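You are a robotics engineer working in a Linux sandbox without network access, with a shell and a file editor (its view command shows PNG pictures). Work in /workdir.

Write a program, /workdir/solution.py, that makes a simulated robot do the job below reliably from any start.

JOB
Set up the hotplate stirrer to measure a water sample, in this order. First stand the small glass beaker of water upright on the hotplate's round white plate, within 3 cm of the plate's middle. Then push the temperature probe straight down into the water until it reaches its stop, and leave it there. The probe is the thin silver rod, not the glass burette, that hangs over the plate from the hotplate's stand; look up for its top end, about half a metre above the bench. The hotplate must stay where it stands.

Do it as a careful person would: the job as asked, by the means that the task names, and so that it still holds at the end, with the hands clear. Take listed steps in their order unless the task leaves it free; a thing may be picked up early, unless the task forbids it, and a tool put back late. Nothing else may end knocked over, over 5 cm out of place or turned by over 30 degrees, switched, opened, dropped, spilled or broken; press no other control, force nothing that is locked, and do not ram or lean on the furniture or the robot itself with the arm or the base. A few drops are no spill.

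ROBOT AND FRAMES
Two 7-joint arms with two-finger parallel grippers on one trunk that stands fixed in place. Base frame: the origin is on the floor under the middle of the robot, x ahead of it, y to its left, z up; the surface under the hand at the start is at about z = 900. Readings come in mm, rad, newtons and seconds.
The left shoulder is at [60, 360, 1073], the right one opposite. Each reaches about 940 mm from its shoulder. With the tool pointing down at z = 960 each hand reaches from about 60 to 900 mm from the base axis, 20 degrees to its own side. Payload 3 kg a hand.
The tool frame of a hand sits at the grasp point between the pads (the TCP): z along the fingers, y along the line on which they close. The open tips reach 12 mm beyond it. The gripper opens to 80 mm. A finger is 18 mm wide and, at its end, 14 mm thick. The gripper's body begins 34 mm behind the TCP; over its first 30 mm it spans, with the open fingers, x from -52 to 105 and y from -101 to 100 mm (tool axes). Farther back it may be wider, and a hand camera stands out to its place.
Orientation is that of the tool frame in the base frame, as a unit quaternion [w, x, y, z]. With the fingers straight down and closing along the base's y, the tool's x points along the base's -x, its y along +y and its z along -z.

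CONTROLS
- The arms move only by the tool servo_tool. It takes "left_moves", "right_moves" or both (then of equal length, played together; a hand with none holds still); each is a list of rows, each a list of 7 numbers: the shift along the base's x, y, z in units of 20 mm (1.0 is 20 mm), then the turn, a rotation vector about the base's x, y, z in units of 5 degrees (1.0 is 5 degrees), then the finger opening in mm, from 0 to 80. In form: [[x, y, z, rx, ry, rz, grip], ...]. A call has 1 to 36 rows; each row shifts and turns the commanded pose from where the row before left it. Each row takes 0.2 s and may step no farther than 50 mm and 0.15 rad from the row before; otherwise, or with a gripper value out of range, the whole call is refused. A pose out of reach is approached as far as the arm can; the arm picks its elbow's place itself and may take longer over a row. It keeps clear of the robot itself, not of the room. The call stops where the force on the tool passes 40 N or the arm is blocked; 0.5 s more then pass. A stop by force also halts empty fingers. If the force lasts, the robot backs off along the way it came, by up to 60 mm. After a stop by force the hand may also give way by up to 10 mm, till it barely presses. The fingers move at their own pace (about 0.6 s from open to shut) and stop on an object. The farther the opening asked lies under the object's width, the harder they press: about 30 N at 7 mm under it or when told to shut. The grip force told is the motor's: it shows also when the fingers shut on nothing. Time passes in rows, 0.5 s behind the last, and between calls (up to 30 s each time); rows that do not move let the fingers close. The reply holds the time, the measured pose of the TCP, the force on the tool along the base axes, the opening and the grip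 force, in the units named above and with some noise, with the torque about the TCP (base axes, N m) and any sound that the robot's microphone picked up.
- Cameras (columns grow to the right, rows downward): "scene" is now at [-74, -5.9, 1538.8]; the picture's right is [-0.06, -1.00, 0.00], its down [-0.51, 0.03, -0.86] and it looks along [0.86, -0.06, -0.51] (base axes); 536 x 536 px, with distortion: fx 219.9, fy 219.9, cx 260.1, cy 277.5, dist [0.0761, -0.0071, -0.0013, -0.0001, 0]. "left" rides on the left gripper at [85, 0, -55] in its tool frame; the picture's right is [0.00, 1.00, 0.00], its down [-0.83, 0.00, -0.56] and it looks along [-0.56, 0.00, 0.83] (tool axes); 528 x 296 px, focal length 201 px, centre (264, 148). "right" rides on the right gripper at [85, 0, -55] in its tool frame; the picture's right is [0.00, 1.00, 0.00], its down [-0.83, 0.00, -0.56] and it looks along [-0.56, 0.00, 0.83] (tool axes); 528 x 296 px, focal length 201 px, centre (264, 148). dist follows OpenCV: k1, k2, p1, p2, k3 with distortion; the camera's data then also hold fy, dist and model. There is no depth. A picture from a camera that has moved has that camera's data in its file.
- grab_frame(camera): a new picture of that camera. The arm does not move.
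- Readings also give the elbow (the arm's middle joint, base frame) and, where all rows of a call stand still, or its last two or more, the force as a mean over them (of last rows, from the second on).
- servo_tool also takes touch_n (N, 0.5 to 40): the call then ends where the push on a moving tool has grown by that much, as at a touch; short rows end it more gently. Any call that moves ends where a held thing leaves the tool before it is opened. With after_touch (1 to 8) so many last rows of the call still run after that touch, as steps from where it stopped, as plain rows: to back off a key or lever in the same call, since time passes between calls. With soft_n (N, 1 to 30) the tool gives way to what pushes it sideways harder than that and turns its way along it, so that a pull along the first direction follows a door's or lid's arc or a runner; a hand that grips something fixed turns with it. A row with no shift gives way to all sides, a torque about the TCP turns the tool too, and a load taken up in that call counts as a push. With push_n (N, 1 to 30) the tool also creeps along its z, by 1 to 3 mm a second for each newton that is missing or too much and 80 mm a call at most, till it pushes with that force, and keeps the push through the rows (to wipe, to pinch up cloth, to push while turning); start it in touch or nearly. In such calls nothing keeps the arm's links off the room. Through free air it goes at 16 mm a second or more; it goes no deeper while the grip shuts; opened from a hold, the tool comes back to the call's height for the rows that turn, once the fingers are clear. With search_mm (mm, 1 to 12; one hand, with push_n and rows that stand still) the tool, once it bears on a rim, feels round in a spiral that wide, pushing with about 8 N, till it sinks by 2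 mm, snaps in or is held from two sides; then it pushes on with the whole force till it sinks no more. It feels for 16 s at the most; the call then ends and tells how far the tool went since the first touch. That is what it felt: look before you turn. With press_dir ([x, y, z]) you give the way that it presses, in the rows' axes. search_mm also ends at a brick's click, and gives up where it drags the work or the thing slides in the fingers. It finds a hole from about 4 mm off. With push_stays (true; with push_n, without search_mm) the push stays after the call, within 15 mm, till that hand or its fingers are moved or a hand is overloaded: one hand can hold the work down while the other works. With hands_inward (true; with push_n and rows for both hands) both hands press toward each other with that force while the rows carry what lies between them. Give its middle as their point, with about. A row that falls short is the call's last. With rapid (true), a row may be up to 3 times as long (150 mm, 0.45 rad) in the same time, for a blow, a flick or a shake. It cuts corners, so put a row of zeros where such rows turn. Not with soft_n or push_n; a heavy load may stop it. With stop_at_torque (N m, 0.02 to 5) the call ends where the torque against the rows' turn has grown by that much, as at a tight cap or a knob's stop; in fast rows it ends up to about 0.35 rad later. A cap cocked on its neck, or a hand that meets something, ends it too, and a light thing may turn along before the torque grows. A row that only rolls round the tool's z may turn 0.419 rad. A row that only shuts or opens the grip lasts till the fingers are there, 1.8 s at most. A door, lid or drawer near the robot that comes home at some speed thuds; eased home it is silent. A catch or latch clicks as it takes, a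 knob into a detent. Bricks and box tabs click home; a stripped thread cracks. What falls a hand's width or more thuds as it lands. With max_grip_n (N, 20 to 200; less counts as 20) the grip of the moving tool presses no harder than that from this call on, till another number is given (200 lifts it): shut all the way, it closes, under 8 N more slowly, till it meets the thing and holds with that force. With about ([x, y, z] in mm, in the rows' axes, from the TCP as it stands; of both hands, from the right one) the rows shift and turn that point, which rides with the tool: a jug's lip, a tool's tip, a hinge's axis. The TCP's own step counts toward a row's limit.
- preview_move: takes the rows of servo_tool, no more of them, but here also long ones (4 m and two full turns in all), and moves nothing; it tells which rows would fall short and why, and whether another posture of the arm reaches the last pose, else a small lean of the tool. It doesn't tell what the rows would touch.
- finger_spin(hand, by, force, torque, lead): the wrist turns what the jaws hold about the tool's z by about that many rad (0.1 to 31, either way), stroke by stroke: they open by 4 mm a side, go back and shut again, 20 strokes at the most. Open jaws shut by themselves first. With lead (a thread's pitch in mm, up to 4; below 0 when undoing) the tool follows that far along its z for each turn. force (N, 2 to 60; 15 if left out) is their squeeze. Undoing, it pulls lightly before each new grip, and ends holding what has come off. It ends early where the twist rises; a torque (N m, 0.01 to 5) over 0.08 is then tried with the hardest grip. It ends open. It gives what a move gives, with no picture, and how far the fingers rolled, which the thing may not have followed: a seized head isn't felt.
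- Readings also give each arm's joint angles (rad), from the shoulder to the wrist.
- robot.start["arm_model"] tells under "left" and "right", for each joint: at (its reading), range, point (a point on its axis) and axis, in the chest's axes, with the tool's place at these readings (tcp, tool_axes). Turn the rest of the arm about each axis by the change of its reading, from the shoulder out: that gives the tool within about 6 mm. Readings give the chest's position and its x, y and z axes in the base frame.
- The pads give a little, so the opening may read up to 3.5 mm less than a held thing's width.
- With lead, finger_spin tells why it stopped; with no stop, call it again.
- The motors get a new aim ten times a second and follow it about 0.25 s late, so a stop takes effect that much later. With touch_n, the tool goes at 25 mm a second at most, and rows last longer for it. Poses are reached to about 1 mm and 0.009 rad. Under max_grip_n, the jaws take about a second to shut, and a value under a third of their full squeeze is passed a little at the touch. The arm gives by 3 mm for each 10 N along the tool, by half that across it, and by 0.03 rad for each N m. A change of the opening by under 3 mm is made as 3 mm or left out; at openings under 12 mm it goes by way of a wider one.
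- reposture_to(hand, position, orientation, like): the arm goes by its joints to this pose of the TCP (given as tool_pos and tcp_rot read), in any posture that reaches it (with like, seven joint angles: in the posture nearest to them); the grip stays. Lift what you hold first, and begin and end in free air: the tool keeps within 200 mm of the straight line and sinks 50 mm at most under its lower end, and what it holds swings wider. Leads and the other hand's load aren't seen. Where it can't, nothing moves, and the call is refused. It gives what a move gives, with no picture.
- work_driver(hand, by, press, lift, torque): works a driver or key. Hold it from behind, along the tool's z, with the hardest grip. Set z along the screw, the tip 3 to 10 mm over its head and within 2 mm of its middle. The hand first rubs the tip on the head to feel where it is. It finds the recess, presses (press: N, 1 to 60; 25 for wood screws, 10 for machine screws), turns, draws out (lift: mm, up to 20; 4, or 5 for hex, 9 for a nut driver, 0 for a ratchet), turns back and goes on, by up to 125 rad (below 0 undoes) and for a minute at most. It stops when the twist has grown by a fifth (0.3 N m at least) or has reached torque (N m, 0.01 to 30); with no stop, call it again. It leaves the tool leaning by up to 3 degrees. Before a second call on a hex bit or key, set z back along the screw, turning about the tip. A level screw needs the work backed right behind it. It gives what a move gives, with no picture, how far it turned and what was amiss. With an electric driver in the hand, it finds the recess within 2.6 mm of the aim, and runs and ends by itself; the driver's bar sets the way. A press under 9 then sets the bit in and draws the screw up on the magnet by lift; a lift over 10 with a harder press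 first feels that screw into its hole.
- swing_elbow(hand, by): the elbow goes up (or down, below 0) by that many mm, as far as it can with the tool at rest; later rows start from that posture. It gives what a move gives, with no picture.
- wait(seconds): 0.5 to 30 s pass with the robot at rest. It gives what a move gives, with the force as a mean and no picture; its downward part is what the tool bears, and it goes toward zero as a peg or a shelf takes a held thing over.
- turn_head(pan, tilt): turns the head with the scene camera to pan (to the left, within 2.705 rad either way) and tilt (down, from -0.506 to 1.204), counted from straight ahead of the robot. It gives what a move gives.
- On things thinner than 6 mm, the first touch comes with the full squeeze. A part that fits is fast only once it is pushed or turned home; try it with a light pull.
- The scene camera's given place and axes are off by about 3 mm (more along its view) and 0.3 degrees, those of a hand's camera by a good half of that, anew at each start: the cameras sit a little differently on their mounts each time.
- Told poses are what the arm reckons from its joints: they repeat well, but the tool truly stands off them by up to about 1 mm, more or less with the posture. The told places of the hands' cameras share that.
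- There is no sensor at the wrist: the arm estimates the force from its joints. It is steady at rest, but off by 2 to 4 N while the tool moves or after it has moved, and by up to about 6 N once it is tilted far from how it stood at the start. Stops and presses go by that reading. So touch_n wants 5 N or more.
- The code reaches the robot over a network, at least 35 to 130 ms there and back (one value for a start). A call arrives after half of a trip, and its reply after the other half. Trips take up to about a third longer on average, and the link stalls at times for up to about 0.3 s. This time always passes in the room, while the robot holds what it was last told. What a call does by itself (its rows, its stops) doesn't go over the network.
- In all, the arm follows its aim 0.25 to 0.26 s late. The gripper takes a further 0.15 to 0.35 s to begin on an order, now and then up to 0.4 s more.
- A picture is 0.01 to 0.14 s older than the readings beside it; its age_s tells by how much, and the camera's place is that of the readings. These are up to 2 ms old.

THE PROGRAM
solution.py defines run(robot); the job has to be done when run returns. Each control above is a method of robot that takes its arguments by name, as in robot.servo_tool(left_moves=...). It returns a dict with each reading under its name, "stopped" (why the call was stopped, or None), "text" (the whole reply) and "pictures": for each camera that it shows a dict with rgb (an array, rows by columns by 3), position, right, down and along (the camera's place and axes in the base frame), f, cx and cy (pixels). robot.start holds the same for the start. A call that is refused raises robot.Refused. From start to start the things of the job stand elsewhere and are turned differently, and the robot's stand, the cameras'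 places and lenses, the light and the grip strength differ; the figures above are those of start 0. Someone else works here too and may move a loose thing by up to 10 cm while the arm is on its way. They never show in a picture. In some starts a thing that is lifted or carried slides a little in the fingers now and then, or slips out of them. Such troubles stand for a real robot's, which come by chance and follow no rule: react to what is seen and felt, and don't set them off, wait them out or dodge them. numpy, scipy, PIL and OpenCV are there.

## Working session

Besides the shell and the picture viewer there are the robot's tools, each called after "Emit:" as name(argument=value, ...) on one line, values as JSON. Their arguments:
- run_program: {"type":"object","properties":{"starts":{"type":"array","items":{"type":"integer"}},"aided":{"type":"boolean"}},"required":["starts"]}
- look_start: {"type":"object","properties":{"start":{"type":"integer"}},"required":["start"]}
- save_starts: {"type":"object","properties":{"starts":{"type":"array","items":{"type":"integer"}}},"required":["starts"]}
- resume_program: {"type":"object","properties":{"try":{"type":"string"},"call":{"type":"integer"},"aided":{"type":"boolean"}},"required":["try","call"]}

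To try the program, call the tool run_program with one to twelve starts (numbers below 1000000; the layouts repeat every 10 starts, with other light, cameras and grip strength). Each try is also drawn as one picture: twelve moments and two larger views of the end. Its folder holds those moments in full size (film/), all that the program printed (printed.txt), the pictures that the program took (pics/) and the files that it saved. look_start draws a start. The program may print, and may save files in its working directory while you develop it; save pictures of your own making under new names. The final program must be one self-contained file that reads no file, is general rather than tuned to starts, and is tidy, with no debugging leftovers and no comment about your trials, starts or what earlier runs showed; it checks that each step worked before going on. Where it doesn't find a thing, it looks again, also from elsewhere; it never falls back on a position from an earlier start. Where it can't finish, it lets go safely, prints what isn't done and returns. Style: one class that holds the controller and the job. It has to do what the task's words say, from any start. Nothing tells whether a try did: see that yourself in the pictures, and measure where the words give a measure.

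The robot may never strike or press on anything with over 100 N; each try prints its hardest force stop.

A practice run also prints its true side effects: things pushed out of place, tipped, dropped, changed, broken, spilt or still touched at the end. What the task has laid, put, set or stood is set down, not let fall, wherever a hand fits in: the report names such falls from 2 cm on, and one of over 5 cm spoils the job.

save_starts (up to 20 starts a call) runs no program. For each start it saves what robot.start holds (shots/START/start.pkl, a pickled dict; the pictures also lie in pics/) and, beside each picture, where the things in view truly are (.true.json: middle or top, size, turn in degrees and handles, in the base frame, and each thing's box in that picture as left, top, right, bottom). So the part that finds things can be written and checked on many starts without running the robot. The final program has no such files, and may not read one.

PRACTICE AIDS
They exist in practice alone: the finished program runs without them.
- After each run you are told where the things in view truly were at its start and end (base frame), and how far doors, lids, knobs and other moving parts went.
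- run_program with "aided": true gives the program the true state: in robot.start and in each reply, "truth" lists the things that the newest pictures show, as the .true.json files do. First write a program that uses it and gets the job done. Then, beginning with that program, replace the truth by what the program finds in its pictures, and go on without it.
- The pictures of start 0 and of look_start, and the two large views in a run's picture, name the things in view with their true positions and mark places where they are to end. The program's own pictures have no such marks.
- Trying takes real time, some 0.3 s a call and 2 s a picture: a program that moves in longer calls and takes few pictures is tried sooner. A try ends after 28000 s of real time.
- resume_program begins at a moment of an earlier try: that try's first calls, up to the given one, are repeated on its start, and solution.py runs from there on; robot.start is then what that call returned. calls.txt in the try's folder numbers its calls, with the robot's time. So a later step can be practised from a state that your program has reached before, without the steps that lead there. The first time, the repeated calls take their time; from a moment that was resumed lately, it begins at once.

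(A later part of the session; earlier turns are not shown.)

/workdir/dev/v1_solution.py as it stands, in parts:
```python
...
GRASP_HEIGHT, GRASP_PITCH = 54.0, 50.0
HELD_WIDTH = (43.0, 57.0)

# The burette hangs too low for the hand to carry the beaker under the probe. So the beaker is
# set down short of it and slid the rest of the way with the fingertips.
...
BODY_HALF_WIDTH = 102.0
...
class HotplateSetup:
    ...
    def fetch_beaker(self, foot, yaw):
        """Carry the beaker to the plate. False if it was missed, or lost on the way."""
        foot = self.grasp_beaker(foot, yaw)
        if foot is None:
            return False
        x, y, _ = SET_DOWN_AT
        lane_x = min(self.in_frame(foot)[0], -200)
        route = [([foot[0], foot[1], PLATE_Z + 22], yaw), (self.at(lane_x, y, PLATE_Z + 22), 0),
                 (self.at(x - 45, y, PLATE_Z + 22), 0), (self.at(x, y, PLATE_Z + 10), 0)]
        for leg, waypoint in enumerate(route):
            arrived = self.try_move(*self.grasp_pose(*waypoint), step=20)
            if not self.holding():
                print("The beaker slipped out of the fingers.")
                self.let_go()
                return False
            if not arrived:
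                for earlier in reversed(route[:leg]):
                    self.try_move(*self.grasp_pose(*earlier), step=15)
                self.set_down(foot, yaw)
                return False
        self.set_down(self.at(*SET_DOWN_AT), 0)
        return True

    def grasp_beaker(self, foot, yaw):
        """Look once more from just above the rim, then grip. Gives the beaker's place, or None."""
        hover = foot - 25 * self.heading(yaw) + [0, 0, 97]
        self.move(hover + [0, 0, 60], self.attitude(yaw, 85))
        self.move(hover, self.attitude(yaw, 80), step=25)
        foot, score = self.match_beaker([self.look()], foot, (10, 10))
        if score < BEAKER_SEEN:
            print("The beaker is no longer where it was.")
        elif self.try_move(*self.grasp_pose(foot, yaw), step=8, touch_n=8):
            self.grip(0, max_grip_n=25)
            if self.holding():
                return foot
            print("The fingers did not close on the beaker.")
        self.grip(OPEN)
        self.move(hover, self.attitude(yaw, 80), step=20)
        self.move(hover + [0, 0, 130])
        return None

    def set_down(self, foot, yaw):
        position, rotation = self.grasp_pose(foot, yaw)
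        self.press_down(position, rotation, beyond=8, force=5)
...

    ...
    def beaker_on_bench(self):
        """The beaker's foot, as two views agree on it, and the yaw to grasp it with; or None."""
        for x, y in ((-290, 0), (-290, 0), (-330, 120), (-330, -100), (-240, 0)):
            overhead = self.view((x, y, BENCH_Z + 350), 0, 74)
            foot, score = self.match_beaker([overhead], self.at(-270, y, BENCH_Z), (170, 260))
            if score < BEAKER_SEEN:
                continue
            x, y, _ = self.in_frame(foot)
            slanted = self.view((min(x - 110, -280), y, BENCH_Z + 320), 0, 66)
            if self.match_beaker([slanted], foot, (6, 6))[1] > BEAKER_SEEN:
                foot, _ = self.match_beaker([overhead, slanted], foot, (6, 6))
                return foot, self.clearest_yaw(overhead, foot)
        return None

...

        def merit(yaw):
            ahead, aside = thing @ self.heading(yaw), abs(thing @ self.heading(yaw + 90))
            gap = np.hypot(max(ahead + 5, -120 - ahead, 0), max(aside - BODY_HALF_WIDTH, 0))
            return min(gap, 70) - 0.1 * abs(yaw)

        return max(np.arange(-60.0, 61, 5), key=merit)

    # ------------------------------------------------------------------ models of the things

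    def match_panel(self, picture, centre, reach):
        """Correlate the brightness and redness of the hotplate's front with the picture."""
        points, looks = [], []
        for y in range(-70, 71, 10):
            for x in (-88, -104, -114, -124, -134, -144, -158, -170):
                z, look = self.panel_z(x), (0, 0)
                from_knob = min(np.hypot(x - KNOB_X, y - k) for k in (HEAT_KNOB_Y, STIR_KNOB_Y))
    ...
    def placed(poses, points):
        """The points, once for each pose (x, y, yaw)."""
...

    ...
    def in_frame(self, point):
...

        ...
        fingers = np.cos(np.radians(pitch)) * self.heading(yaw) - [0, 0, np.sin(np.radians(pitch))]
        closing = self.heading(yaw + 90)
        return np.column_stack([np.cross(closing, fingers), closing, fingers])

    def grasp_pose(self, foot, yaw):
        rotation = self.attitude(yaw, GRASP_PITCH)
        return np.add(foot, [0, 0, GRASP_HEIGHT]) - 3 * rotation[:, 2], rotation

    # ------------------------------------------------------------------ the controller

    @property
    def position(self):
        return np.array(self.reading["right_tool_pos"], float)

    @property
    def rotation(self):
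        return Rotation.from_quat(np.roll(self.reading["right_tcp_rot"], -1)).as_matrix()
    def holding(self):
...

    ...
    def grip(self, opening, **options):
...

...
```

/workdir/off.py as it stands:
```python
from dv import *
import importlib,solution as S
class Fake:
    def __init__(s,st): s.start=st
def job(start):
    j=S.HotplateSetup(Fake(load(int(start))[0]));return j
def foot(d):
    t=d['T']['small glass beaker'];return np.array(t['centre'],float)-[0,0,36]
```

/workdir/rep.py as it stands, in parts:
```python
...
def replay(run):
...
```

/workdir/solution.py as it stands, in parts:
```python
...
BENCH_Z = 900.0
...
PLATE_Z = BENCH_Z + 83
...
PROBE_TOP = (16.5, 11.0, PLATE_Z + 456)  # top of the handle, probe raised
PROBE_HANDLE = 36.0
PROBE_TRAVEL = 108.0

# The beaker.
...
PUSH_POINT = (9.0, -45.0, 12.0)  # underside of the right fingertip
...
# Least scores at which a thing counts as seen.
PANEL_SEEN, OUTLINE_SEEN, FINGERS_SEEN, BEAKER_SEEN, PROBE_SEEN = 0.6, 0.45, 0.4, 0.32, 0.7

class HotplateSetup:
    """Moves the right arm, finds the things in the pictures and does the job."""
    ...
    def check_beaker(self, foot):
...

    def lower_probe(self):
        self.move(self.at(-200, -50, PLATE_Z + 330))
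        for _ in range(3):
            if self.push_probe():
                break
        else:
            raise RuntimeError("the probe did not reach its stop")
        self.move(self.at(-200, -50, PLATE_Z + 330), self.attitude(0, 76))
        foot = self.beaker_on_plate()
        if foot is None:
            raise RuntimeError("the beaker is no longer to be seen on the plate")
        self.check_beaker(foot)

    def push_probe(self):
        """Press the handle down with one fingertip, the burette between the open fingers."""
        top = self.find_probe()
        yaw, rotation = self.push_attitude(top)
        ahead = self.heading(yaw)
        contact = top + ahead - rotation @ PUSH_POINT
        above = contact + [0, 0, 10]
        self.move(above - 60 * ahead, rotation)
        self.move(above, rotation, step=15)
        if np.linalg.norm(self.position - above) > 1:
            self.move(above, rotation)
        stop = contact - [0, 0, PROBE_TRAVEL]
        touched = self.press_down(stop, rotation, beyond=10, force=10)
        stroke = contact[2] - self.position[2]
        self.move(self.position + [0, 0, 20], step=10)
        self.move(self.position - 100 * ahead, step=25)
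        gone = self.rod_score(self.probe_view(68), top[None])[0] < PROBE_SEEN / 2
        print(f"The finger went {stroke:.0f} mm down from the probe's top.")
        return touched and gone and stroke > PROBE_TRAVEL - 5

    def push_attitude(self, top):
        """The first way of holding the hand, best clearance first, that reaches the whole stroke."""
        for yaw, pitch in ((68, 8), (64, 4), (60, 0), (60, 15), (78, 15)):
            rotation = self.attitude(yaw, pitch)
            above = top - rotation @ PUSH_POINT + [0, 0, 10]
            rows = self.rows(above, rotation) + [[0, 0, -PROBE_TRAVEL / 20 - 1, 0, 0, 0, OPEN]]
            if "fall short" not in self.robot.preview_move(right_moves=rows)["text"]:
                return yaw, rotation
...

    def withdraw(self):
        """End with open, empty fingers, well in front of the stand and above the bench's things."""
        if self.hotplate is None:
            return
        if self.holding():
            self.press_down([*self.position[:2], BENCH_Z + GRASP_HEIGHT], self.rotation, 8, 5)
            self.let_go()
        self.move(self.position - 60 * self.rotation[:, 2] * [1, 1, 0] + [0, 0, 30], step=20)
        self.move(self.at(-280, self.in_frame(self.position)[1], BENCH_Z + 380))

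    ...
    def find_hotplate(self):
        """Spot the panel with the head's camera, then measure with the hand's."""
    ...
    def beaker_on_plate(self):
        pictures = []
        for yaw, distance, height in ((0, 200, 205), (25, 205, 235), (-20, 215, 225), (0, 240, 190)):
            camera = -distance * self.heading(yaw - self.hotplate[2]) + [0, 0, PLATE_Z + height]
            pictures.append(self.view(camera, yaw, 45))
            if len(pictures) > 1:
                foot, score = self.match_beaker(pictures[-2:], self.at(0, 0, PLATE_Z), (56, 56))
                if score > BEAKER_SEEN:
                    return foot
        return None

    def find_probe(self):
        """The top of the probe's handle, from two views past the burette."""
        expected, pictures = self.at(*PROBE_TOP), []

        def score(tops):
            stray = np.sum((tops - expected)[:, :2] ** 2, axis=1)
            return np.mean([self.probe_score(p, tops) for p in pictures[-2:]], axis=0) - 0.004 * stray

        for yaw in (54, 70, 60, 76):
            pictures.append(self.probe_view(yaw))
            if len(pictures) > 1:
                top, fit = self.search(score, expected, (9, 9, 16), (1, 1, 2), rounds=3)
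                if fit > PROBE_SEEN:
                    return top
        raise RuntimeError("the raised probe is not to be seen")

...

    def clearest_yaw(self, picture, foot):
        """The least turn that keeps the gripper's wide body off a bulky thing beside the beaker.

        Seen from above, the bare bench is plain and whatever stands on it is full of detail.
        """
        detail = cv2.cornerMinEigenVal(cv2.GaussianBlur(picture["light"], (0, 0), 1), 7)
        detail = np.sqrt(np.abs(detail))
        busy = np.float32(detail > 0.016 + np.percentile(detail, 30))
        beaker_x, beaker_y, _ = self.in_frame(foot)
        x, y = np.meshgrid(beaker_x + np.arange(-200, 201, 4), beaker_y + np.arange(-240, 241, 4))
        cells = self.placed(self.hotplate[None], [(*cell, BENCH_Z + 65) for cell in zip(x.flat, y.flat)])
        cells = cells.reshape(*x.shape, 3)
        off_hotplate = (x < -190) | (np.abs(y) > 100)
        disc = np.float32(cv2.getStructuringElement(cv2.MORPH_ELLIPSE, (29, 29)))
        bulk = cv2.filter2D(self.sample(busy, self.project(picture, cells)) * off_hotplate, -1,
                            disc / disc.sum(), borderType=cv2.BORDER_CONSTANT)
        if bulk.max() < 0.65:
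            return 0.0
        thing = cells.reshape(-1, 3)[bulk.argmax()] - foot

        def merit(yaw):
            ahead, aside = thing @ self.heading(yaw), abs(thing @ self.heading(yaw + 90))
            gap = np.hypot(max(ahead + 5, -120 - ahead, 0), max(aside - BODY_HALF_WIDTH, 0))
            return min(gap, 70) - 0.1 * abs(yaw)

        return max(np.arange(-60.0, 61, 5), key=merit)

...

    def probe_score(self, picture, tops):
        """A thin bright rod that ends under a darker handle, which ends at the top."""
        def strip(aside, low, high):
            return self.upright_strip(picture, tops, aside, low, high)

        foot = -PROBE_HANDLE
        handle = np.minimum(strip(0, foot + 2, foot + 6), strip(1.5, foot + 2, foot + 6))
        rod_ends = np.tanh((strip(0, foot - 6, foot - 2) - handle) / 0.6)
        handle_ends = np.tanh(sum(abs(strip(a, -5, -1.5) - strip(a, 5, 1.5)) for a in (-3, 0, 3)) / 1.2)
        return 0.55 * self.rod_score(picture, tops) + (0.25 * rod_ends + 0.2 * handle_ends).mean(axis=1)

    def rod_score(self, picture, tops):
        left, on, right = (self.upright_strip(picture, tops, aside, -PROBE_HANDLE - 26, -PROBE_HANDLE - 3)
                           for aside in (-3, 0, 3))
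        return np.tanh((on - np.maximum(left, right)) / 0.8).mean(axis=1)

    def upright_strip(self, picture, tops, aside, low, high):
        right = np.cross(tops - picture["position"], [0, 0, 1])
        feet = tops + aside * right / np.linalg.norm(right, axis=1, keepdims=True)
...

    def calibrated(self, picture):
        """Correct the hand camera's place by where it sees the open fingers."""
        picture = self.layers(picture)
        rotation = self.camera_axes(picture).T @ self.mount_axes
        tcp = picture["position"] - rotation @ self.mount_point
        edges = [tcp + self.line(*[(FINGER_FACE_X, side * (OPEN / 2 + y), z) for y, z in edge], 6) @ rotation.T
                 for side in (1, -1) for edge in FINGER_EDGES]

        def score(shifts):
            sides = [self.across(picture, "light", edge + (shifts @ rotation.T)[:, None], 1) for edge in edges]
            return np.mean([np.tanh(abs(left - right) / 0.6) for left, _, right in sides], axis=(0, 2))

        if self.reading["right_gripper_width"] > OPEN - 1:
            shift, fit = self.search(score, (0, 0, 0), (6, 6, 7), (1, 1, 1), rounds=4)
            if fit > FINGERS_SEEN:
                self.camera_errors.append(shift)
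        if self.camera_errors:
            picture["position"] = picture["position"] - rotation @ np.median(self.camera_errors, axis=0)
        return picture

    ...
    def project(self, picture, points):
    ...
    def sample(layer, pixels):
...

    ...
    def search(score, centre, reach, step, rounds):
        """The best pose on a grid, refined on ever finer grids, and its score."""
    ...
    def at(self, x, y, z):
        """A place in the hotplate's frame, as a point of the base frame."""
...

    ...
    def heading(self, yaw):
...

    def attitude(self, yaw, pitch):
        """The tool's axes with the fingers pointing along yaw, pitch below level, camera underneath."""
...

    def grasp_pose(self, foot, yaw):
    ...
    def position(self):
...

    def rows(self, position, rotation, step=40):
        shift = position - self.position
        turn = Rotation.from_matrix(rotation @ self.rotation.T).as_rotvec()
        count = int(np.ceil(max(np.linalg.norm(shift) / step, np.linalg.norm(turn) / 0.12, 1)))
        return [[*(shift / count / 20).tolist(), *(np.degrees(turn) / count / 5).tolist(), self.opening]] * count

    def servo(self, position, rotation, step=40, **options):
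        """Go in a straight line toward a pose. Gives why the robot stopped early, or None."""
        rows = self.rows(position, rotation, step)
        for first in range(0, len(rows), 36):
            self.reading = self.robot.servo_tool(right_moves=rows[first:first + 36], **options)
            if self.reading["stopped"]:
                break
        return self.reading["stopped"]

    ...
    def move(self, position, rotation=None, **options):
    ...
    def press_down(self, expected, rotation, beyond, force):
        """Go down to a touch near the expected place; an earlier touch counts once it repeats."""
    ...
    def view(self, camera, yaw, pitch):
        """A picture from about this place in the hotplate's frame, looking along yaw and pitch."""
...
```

View /workdir/pics/a.png

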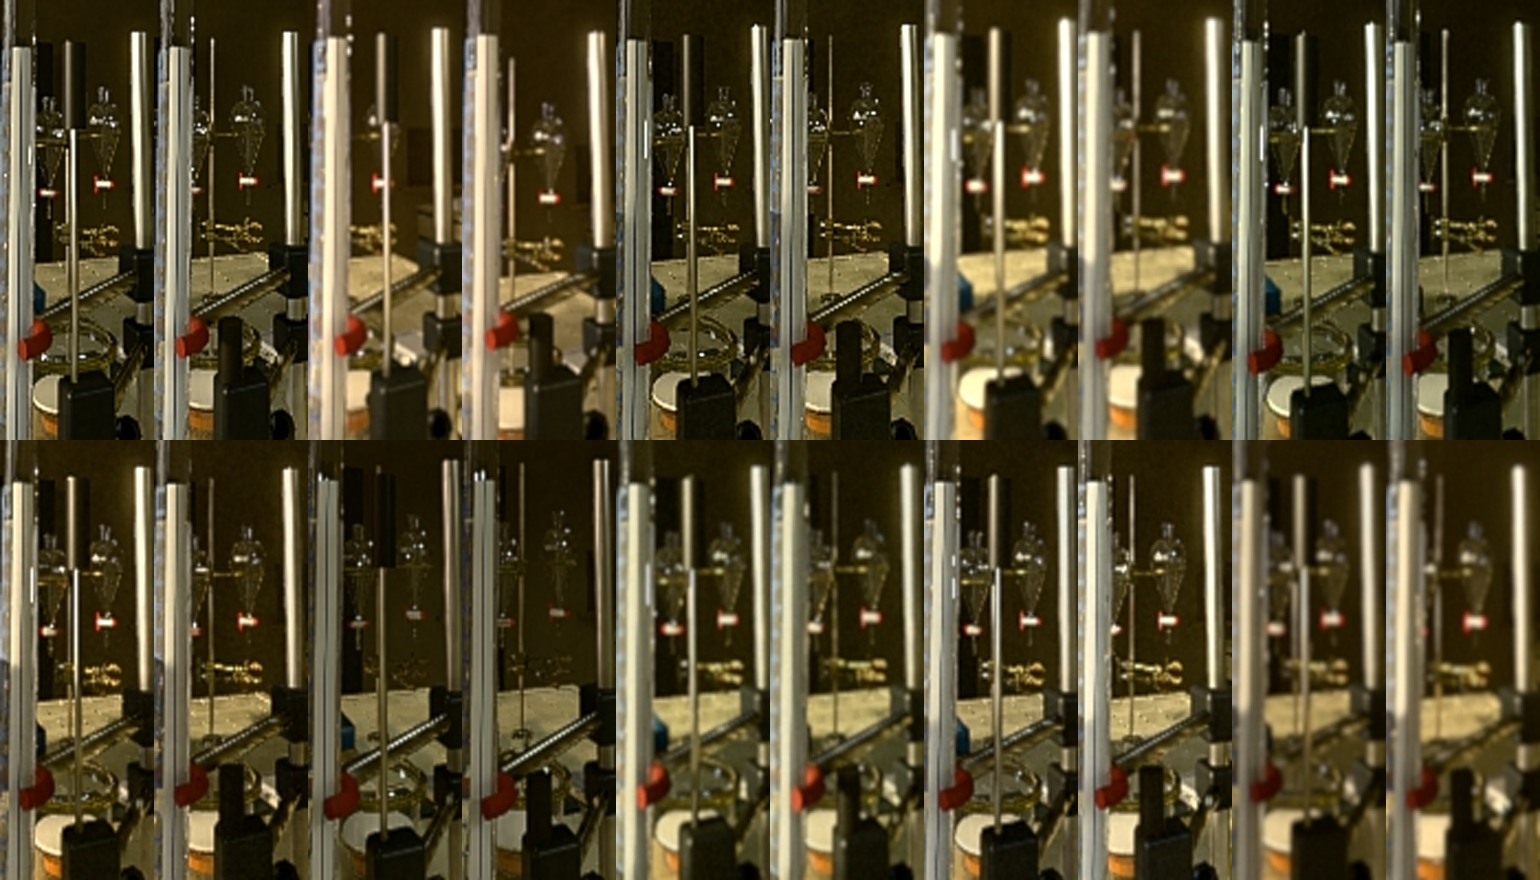

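```bash
cd /workdir && python3 - <<'E'
s=open('solution.py').read()
def rep(a,b):
    global s
    assert s.count(a)==1,a
    s=s.replace(a,b)
a=s.index('    def lower_probe(self):');b=s.index('    def withdraw(self):')
s=s[:a]+'''    def lower_probe(self):
        self.move(self.at(-200, -50, PLATE_Z + 330))
        top = self.raised_probe(yaws=(54, 70, 60, 76))
        if top is None:
            raise RuntimeError("the raised probe is not to be seen")
        for _ in range(3):
            stop_felt = self.push_probe(top)
            still_raised = self.raised_probe(yaws=(70, 54))
            if still_raised is not None:
                top = still_raised
            elif stop_felt:
                break
        else:
            raise RuntimeError("the probe did not reach its stop")
        self.move(self.at(-200, -50, PLATE_Z + 330), self.attitude(0, 76))
        foot = self.beaker_on_plate()
        if foot is None:
            raise RuntimeError("the beaker is no longer to be seen on the plate")
        self.check_beaker(foot)

    def push_probe(self, top):
        """Press the handle down with one fingertip, the burette between the open fingers.

        True if the finger met a stop at the height where the probe's travel ends.
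        """
        travel = top[2] - PROBE_STOP_Z
        yaw, rotation = self.push_attitude(top, travel)
        ahead = self.heading(yaw)
        contact = top + ahead - rotation @ PUSH_POINT
        above = contact + [0, 0, 10]
        self.move(above - 60 * ahead, rotation)
        self.move(above, rotation, step=15)
        if np.linalg.norm(self.position - above) > 1:
            self.move(above, rotation)
        touched = self.press_down(contact - [0, 0, travel], rotation, beyond=18, force=10)
        stroke = contact[2] - self.position[2]
        print(f"The finger went {stroke:.0f} mm down from the probe's top.")
        self.move(self.position + [0, 0, 20], step=10)
        self.move(self.position - 100 * ahead, step=25)
        return touched and abs(stroke - travel) < 6

    def push_attitude(self, top, travel):
        """The first way of holding the hand, best clearance first, that reaches the whole stroke."""
        for yaw, pitch in ((68, 8), (64, 4), (60, 0), (60, 15), (78, 15)):
            rotation = self.attitude(yaw, pitch)
            above = top - rotation @ PUSH_POINT + [0, 0, 10]
            if self.reaches([(above, rotation), (above - [0, 0, travel + 20], rotation)]):
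                return yaw, rotation
        raise RuntimeError("the probe is out of reach")

'''+s[b:]
rep('PROBE_TRAVEL = 108.0\n','PROBE_STOP_Z = PROBE_TOP[2] - 108\n')
a=s.index('    def find_probe(self):');b=s.index('    def clearest_yaw(')
s=s[:a]+'''    def raised_probe(self, yaws):
        """The top of the probe's handle, from two views past the burette; None unless it stands high."""
        expected, pictures = self.at(*PROBE_TOP), []

        def score(tops):
            stray = np.sum((tops - expected)[:, :2] ** 2, axis=1)
            return np.mean([self.probe_score(p, tops) for p in pictures[-2:]], axis=0) - 0.004 * stray

        for yaw in yaws:
            camera = PROBE_TOP - 195 * self.heading(yaw - self.hotplate[2]) - [0, 0, 40]
            pictures.append(self.view(camera, yaw, -8))
            if len(pictures) > 1:
                top, fit = self.search(score, expected - [0, 0, 24], (9, 9, 40), (1, 1, 2), rounds=3)
                if fit > PROBE_SEEN:
                    return top
        return None

'''+s[b:]
rep('((0, 200, 205), (25, 205, 235), (-20, 215, 225), (0, 240, 190))','((25, 210, 230), (45, 210, 220), (35, 230, 200), (0, 200, 205))')
a=s.index('    def probe_score(');b=s.index('    def calibrated(')
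s=s[:a]+'''    def probe_score(self, picture, tops):
        """A thin bright rod that ends under a darker handle, which ends at the top."""
        right = np.cross(tops - picture["position"], [0, 0, 1])
        right /= np.linalg.norm(right, axis=1, keepdims=True)

        def strip(aside, low, high):
            points = (tops + aside * right)[:, None] + np.linspace((0, 0, low), (0, 0, high), 6)
            return self.sample(picture["light"], self.project(picture, points))

        foot = -PROBE_HANDLE
        beside, on, other_side = (strip(aside, foot - 26, foot - 3) for aside in (-3, 0, 3))
        rod = np.tanh((on - np.maximum(beside, other_side)) / 0.8)
        handle = np.minimum(strip(0, foot + 2, foot + 6), strip(1.5, foot + 2, foot + 6))
        rod_ends = np.tanh((strip(0, foot - 6, foot - 2) - handle) / 0.6)
        handle_ends = np.tanh(sum(abs(strip(a, -5, -1.5) - strip(a, 5, 1.5)) for a in (-3, 0, 3)) / 1.2)
        return (0.55 * rod + 0.25 * rod_ends + 0.2 * handle_ends).mean(axis=1)

'''+s[b:]
a=s.index('    def rows(self');b=s.index('    def servo(self')
s=s[:a]+'''    def rows(self, start, end, step=40):
        """The rows that lead in a straight line from one pose to another."""
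        shift = end[0] - start[0]
        turn = Rotation.from_matrix(end[1] @ start[1].T).as_rotvec()
        count = int(np.ceil(max(np.linalg.norm(shift) / step, np.linalg.norm(turn) / 0.12, 1)))
        return [[*(shift / count / 20).tolist(), *(np.degrees(turn) / count / 5).tolist(), self.opening]] * count

    def reaches(self, poses):
        """Whether the arm can follow these poses from where it stands."""
        legs = [self.rows(*leg) for leg in zip([(self.position, self.rotation), *poses], poses)]
        rows = [[*np.sum(leg, axis=0)[:6].tolist(), self.opening] for leg in legs]
        return "fall short" not in self.robot.preview_move(right_moves=rows)["text"]

'''+s[b:]
rep('rows = self.rows(position, rotation, step)','rows = self.rows((self.position, self.rotation), (position, rotation), step)')
open('solution.py','w').write(s)
E
cat > t25.py <<'E'
import sys,re,time
from rep import *
for run in sys.argv[1:]:
    j,L=replay(run)
    true=j.at(*S.PROBE_TOP);P=[p for k,f,p in L if k=='probe'];o=[]
    for pics in zip(P,P[1:]):
        expected=j.at(*S.PROBE_TOP)
        def score(tops):
            stray = np.sum((tops - expected)[:, :2] ** 2, axis=1)
            return np.mean([j.probe_score(p, tops) for p in pics], axis=0) - 0.004 * stray
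        t=time.time();top,fit=j.search(score, expected-[0,0,24], (9, 9, 40), (1, 1, 2), rounds=3)
        o.append('%s %.2f'%((top-true).round(1),fit))
    print(run[-12:],*o,'%.2fs'%(time.time()-t))
E
python3 t25.py runs/011* runs/012*
```

```text
011_start100 [-1.2 -0.5  1. ] 0.91 [-1.   0.2  1.5] 0.50 0.11s
011_start101 [1.  0.  1.5] 0.94 [ 0.8 -0.2  1. ] 0.56 0.11s
012_start102 [0.5 0.  1. ] 0.96 [0.2 0.5 1. ] 0.54 0.11s
012_start103 [-0.5 -0.2  1. ] 0.93 [-0.5  0.2  2.5] 0.51 0.11s
012_start104 [-0.8  0.8  0.5] 0.97 [-0.8  0.   2.5] 0.53 0.11s
012_start105 [ 0.2 -0.2  0.5] 0.94 [0.  0.2 0.5] 0.48 0.11s
012_start106 [-0.5 -0.5 -1.5] 0.79 [-0.2  0.  -1. ] 0.45 0.12s
012_start107 [0.  0.5 1. ] 0.95 [ 0.2 -0.2  2. ] 0.48 0.11s
012_start108 [-1.  -0.5  0. ] 0.95 [-1.  1.  1.] 0.48 0.11s
012_start109 [-0.5 -0.5  1.5] 0.83 [ -0.5  -0.2 -35.5] 0.37 [ -1.5   1.2 -34.5] 0.41 [ -1.8   0.8 -34. ] 0.39 [ -0.2   0.2 -48. ] 0.24 [  0.5   0.5 -50.5] 0.22 0.11s
```

```bash
cd /workdir && sed -i 's/0.6, 0.45, 0.4, 0.32, 0.7/0.6, 0.45, 0.4, 0.32, 0.6/' solution.py && cp solution.py dev/main.py && cat > mk.sh <<'E'
#!/bin/sh
sed '/^def run(robot)/,$d' dev/main.py > solution.py && cat "$1" >> solution.py
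E
chmod +x mk.sh && cat > dev/reach.py <<'E'
def run(robot):
    j=HotplateSetup(robot)
    j.find_hotplate()
    j.view((-290,0,1250),0,74)
    for x in (-370,-330,-290):
        j.view((min(x-110,-280),0,BENCH_Z+320),0,66)
        print('x',x,'tcp',j.position.round())
        for y in (-130,0,130):
            foot=j.at(x,y,BENCH_Z);o=''
            for yaw in (-60,-30,0,20,40,60):
                hover=foot-25*j.heading(yaw)+[0,0,97]
                P=[(hover+[0,0,60],j.attitude(yaw,85)),(hover,j.attitude(yaw,80)),j.grasp_pose(foot,yaw),j.grasp_pose(foot+[0,0,105],yaw)]
                o+=' %d:%s'%(yaw,'ok' if j.reaches(P) else '--')
            print(' ',y,o)
E
./mk.sh dev/reach.py
```

```text
(no output)
```

Emit:
run_program(starts=[0,2])

```text
start 0: the program ran to its end; ended at 14 s after 65 calls; force stops 0; side effects: none; picture: runs/017_start0/film.png
truly, at the start (base frame, mm): small glass beaker middle [365.0, -55.0, 936.0], turned 82.0 degrees; round hot plate top [613.0, -79.0, 983.0], turned -90.0 degrees; temperature probe middle [630.0, -68.0, 1350.0], slid to 0.0 (shut 0.0, open 108.0); plastic stopper middle [545.0, 433.0, 1109.0], turned -90.0 degrees; burette middle [604.0, -77.0, 1278.0], turned -90.0 degrees; stoppered tube middle [545.0, 433.0, 1007.0], turned -90.0 degrees; burette valve middle [612.0, -96.0, 1150.0], turned to 0.0 degrees (shut 0.0, open 180.0); glass stopper middle [804.0, 303.0, 1097.0], turned -98.0 degrees; nozzle cap middle [519.0, 533.0, 1035.0], turned -40.0 degrees; heating mantle middle [605.0, -412.0, 974.0], turned -90.0 degrees; mantle knob middle [522.0, -453.0, 964.0], turned to 0.0 degrees (shut 0.0, open 270.0); round flask middle [413.0, -281.0, 1017.0], turned 123.0 degrees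; glass stopper middle [816.0, 181.0, 1108.0], turned 110.0 degrees; volumetric flask middle [592.0, 359.0, 965.0], turned -8.0 degrees; volumetric flask middle [543.0, 358.0, 966.0], turned -42.0 degrees; volumetric flask middle [592.0, 275.0, 972.0], turned -21.0 degrees
truly, at the end (base frame, mm): small glass beaker middle [365.0, -55.0, 936.0], turned 82.0 degrees; round hot plate top [613.0, -79.0, 983.0], turned -90.0 degrees; temperature probe middle [630.0, -68.0, 1350.0], slid to 0.0 (shut 0.0, open 108.0); plastic stopper middle [545.0, 433.0, 1109.0], turned -90.0 degrees; small separating funnel middle [334.0, 73.0, 923.0], turned -93.0 degrees; stir knob middle [483.0, -97.0, 951.0], turned to 0.0 degrees (shut 0.0, open 270.0); heat knob middle [483.0, -31.0, 951.0], turned to 0.0 degrees (shut 0.0, open 270.0); round flask middle [413.0, -281.0, 1017.0], turned 123.0 degrees; pear funnel stopcock middle [277.0, 83.0, 910.0], turned to 90.0 degrees (shut 0.0, open 90.0); stoppered tube middle [545.0, 433.0, 1007.0], turned -90.0 degrees; glass stopper middle [804.0, 303.0, 1097.0], turned -98.0 degrees; nozzle cap middle [519.0, 533.0, 1035.0], turned -40.0 degrees; burette middle [604.0, -77.0, 1278.0], turned -90.0 degrees; glass stopper middle [816.0, 181.0, 1108.0], turned 110.0 degrees; volumetric flask middle [592.0, 359.0, 965.0], turned -8.0 degrees; volumetric flask middle [543.0, 358.0, 966.0], turned -42.0 degrees
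truly, parts that move: temperature probe slides from 0 (shut) to 108 (open) mm: 0 at the start, 0 to 0 on the way, 0 at the end; burette valve turns from 0 (shut) to 180 (open) degrees: 0 at the start, 0 to 0 on the way, 0 at the end; mantle knob turns from 0 (shut) to 270 (open) degrees: 0 at the start, 0 to 0 on the way, 0 at the end; stir knob turns from 0 (shut) to 270 (open) degrees: 0 at the start, 0 to 0 on the way, 0 at the end; heat knob turns from 0 (shut) to 270 (open) degrees: 0 at the start, 0 to 0 on the way, 0 at the end; hotplate power switch turns from 0 (shut) to 24 (open) degrees: 0 at the start, 0 to 0 on the way, 0 at the end; pear funnel stopcock turns from 0 (shut) to 90 (open) degrees: 90 at the start, 90 to 90 on the way, 90 at the end
The plate's middle is at x 613, y -79.
x -370 tcp [ 207.  -77. 1150.]
  -130  -60:ok -30:-- 0:-- 20:-- 40:-- 60:--
  0  -60:ok -30:ok 0:ok 20:-- 40:-- 60:--
  130  -60:ok -30:ok 0:ok 20:ok 40:ok 60:ok
x -330 tcp [ 247.  -78. 1151.]
  -130  -60:ok -30:-- 0:-- 20:-- 40:-- 60:--
  0  -60:ok -30:ok 0:ok 20:ok 40:ok 60:ok
  130  -60:ok -30:ok 0:ok 20:ok 40:ok 60:ok
x -290 tcp [ 286.  -78. 1151.]
  -130  -60:ok -30:ok 0:-- 20:-- 40:-- 60:--
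  0  -60:ok -30:ok 0:ok 20:ok 40:ok 60:ok
  130  -60:ok -30:ok 0:ok 20:ok 40:ok 60:ok

start 2: the program ran to its end; ended at 16 s after 65 calls; force stops 0; side effects: none; picture: runs/017_start2/film.png
truly, at the start (base frame, mm): small glass beaker middle [364.0, 65.0, 936.0], turned -74.0 degrees; round hot plate top [613.0, 21.0, 983.0], turned -90.0 degrees; temperature probe middle [630.0, 32.0, 1350.0], slid to 0.0 (shut 0.0, open 108.0); plastic stopper middle [545.0, 533.0, 1109.0], turned -90.0 degrees; glass stopper middle [804.0, 403.0, 1097.0], turned -98.0 degrees; glass stopper middle [816.0, 281.0, 1108.0], turned 110.0 degrees; burette middle [604.0, 23.0, 1278.0], turned -90.0 degrees; stoppered tube middle [545.0, 533.0, 1007.0], turned -90.0 degrees; mantle knob middle [522.0, -353.0, 964.0], turned to 0.0 degrees (shut 0.0, open 270.0); heating mantle middle [605.0, -312.0, 974.0], turned -90.0 degrees; volumetric flask middle [592.0, 375.0, 972.0], turned -21.0 degrees; volumetric flask middle [527.0, 369.0, 970.0], turned 5.0 degrees; volumetric flask middle [661.0, 372.0, 971.0], turned -47.0 degrees; volumetric flask middle [474.0, 372.0, 969.0], turned -29.0 degrees; volumetric flask middle [592.0, 459.0, 965.0], turned -8.0 degrees; volumetric flask middle [543.0, 458.0, 966.0], turned -42.0 degrees
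truly, at the end (base frame, mm): small glass beaker middle [364.0, 65.0, 936.0], turned -74.0 degrees; round hot plate top [613.0, 21.0, 983.0], turned -90.0 degrees; temperature probe middle [630.0, 32.0, 1350.0], slid to 0.0 (shut 0.0, open 108.0); plastic stopper middle [545.0, 533.0, 1109.0], turned -90.0 degrees; small separating funnel middle [334.0, 173.0, 923.0], turned -93.0 degrees; stir knob middle [483.0, 3.0, 951.0], turned to 0.0 degrees (shut 0.0, open 270.0); heat knob middle [483.0, 69.0, 951.0], turned to 0.0 degrees (shut 0.0, open 270.0); round flask middle [413.0, -181.0, 1017.0], turned 123.0 degrees; pear funnel stopcock middle [277.0, 183.0, 910.0], turned to 90.0 degrees (shut 0.0, open 90.0); glass stopper middle [804.0, 403.0, 1097.0], turned -98.0 degrees; glass stopper middle [816.0, 281.0, 1108.0], turned 110.0 degrees; burette middle [604.0, 23.0, 1278.0], turned -90.0 degrees; stoppered tube middle [545.0, 533.0, 1007.0], turned -90.0 degrees; volumetric flask middle [592.0, 375.0, 972.0], turned -21.0 degrees; volumetric flask middle [527.0, 369.0, 970.0], turned 5.0 degrees; hotplate stirrer middle [589.0, 29.0, 1180.0], turned -90.0 degrees
truly, parts that move: temperature probe slides from 0 (shut) to 108 (open) mm: 0 at the start, 0 to 0 on the way, 0 at the end; mantle knob turns from 0 (shut) to 270 (open) degrees: 0 at the start, 0 to 0 on the way, 0 at the end; burette valve turns from 0 (shut) to 180 (open) degrees: 0 at the start, 0 to 0 on the way, 0 at the end; stir knob turns from 0 (shut) to 270 (open) degrees: 0 at the start, 0 to 0 on the way, 0 at the end; heat knob turns from 0 (shut) to 270 (open) degrees: 0 at the start, 0 to 0 on the way, 0 at the end; hotplate power switch turns from 0 (shut) to 24 (open) degrees: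 0 at the start, 0 to 0 on the way, 0 at the end; pear funnel stopcock turns from 0 (shut) to 90 (open) degrees: 90 at the start, 90 to 90 on the way, 90 at the end
The plate's middle is at x 614, y 21.
x -370 tcp [ 208.   24. 1150.]
  -130  -60:ok -30:ok 0:ok 20:-- 40:-- 60:--
  0  -60:ok -30:ok 0:ok 20:ok 40:ok 60:ok
  130  -60:-- -30:-- 0:ok 20:ok 40:ok 60:ok
x -330 tcp [ 248.   24. 1150.]
  -130  -60:ok -30:ok 0:ok 20:-- 40:-- 60:--
  0  -60:ok -30:ok 0:ok 20:ok 40:ok 60:ok
  130  -60:-- -30:ok 0:ok 20:ok 40:ok 60:ok
x -290 tcp [ 288.   22. 1150.]
  -130  -60:ok -30:ok 0:ok 20:ok 40:ok 60:ok
  0  -60:ok -30:ok 0:ok 20:ok 40:ok 60:ok
  130  -60:-- -30:ok 0:ok 20:ok 40:ok 60:ok
```

```bash
cd /workdir && python3 - <<'E'
s=open('dev/main.py').read()
def rep(a,b):
    global s
    assert s.count(a)==1,a
    s=s.replace(a,b)
rep('''(self.at(x, y, PLATE_Z + 10), 0)]''','''(self.at(x, y, PLATE_Z + 14), 0)]''')
rep('''            if not self.holding():
                print("The beaker slipped''','''            if not arrived:
                self.grip(0)  # gives the fingers time to shut if they are empty
            if not self.holding():
                print("The beaker slipped''')
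rep('''        hover = foot - 25 * self.heading(yaw) + [0, 0, 97]
        self.move(hover + [0, 0, 60], self.attitude(yaw, 85))
        self.move(hover, self.attitude(yaw, 80), step=25)
''','''        high, hover, _ = self.approach(foot, yaw)
        self.move(*high)
        self.move(*hover, step=25)
''')
rep('''        self.move(hover, self.attitude(yaw, 80), step=20)
        self.move(hover + [0, 0, 130])
''','''        self.move(*hover, step=20)
        self.move(self.position + [0, 0, 130])
''')
rep('return foot, self.clearest_yaw(overhead, foot)','return foot, self.grasp_yaw(foot, self.bulky_thing(overhead, foot))')
a=s.index('    def clearest_yaw(');b=s.index('    # ------------------------------------------------------------------ models')
s=s[:a]+'''    def bulky_thing(self, picture, foot):
        """The middle of a large thing that stands near the beaker, or None.

        Seen from above, the bare bench is plain and whatever stands on it is full of detail.
        """
        detail = cv2.cornerMinEigenVal(cv2.GaussianBlur(picture["light"], (0, 0), 1), 7)
        detail = np.sqrt(np.abs(detail))
        busy = np.float32(detail > 0.016 + np.percentile(detail, 30))
        beaker_x, beaker_y, _ = self.in_frame(foot)
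        x, y = np.meshgrid(beaker_x + np.arange(-200, 201, 4), beaker_y + np.arange(-240, 241, 4))
        cells = self.placed(self.hotplate[None], [(*cell, BENCH_Z + 65) for cell in zip(x.flat, y.flat)])
        cells = cells.reshape(*x.shape, 3)
        off_hotplate = (x < -190) | (np.abs(y) > 100)
        disc = np.float32(cv2.getStructuringElement(cv2.MORPH_ELLIPSE, (29, 29)))
        bulk = cv2.filter2D(self.sample(busy, self.project(picture, cells)) * off_hotplate, -1,
                            disc / disc.sum(), borderType=cv2.BORDER_CONSTANT)
        return cells.reshape(-1, 3)[bulk.argmax()] if bulk.max() > 0.65 else None

'''+s[b:]
rep('''    def grasp_beaker(self, foot, yaw):''','''    def grasp_yaw(self, foot, obstacle):
        """The least turn that is within reach and keeps the gripper's wide body off the obstacle."""
        def cost(yaw):
            if obstacle is None:
                return abs(yaw)
            ahead, aside = ((obstacle - foot) @ self.heading(yaw + turn) for turn in (0, 90))
            gap = np.hypot(max(ahead + 5, -120 - ahead, 0), max(abs(aside) - BODY_HALF_WIDTH, 0))
            return abs(yaw) + 10 * max(70 - gap, 0)

        for yaw in sorted(range(-60, 61, 5), key=cost):
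            if self.reaches([*self.approach(foot, yaw), self.grasp_pose([*foot[:2], CARRY_Z], yaw)]):
                return yaw
        raise RuntimeError("the beaker is out of reach")

    def grasp_beaker(self, foot, yaw):''')
rep('''    # ------------------------------------------------------------------ the controller''','''    def approach(self, foot, yaw):
        """The poses on the way to the beaker: high above it, just above its rim, and round it."""
        hover = foot - 25 * self.heading(yaw) + [0, 0, 97]
        return [(hover + [0, 0, 60], self.attitude(yaw, 85)), (hover, self.attitude(yaw, 80)),
                self.grasp_pose(foot, yaw)]

    # ------------------------------------------------------------------ the controller''')
s=s.replace('PLATE_Z + 22','CARRY_Z')
rep('''HELD_WIDTH = (43.0, 57.0)
''','''HELD_WIDTH = (43.0, 57.0)
CARRY_Z = PLATE_Z + 22  # of its foot
''')
open('dev/main.py','w').write(s)
E
cat > dev/harness.py <<'E'
TARGETS={(365,-55):(-320,-45),(560,-22):(-275,-130),(364,65):(-345,60),(395,58):(-255,90),(425,98):(-208,-60),
 (381,3):(-210,-98),(452,84):(-208,60),(490,-111):(-300,95),(423,27):(-310,-110),(401,83):(-250,26)}
def run(robot):
    j=HotplateSetup(robot)
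    j.find_hotplate()
    old,yaw=j.beaker_on_bench()
    key=min(TARGETS,key=lambda k:np.linalg.norm(old[:2]-k))
    new=j.at(*TARGETS[key],BENCH_Z)
    foot=j.grasp_beaker(old,yaw)
    j.move(*j.grasp_pose(foot+[0,0,50],yaw),step=20)
    y2=j.grasp_yaw(new,j.at(-200,-202,965))
    j.move(*j.grasp_pose(new+[0,0,50],y2),step=15)
    j.set_down(new,y2)
    j.view((-290,0,BENCH_Z+350),0,74)
    print('--- moved to',TARGETS[key],'with yaw',y2,'t',j.reading['time_s'])
    real_bench=j.beaker_on_bench;state={'n':0,'slip':key in((401,83),(452,84))}
    def bench():
        state['n']+=1
        if state['n']==1:return old,yaw
        r=real_bench();print('found',None if r is None else (j.in_frame(r[0])[:2].round(),r[1]));return r
    j.beaker_on_bench=bench
    real_try=j.try_move
    def try_move(position,rotation,**o):
        if state['slip'] and j.holding():
            state['slip']=False
            real_try(j.position+[0,0,12],rotation,step=10)
            j.reading=robot.servo_tool(right_moves=[[0]*6+[60]]*3+[[0,0,1,0,0,0,60]]*2)
            return False
        return real_try(position,rotation,**o)
    j.try_move=try_move
    j.find_hotplate=lambda:None
    j.run()
E
./mk.sh dev/harness.py; python3 -c "import solution"
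```

```text
(no output)
```

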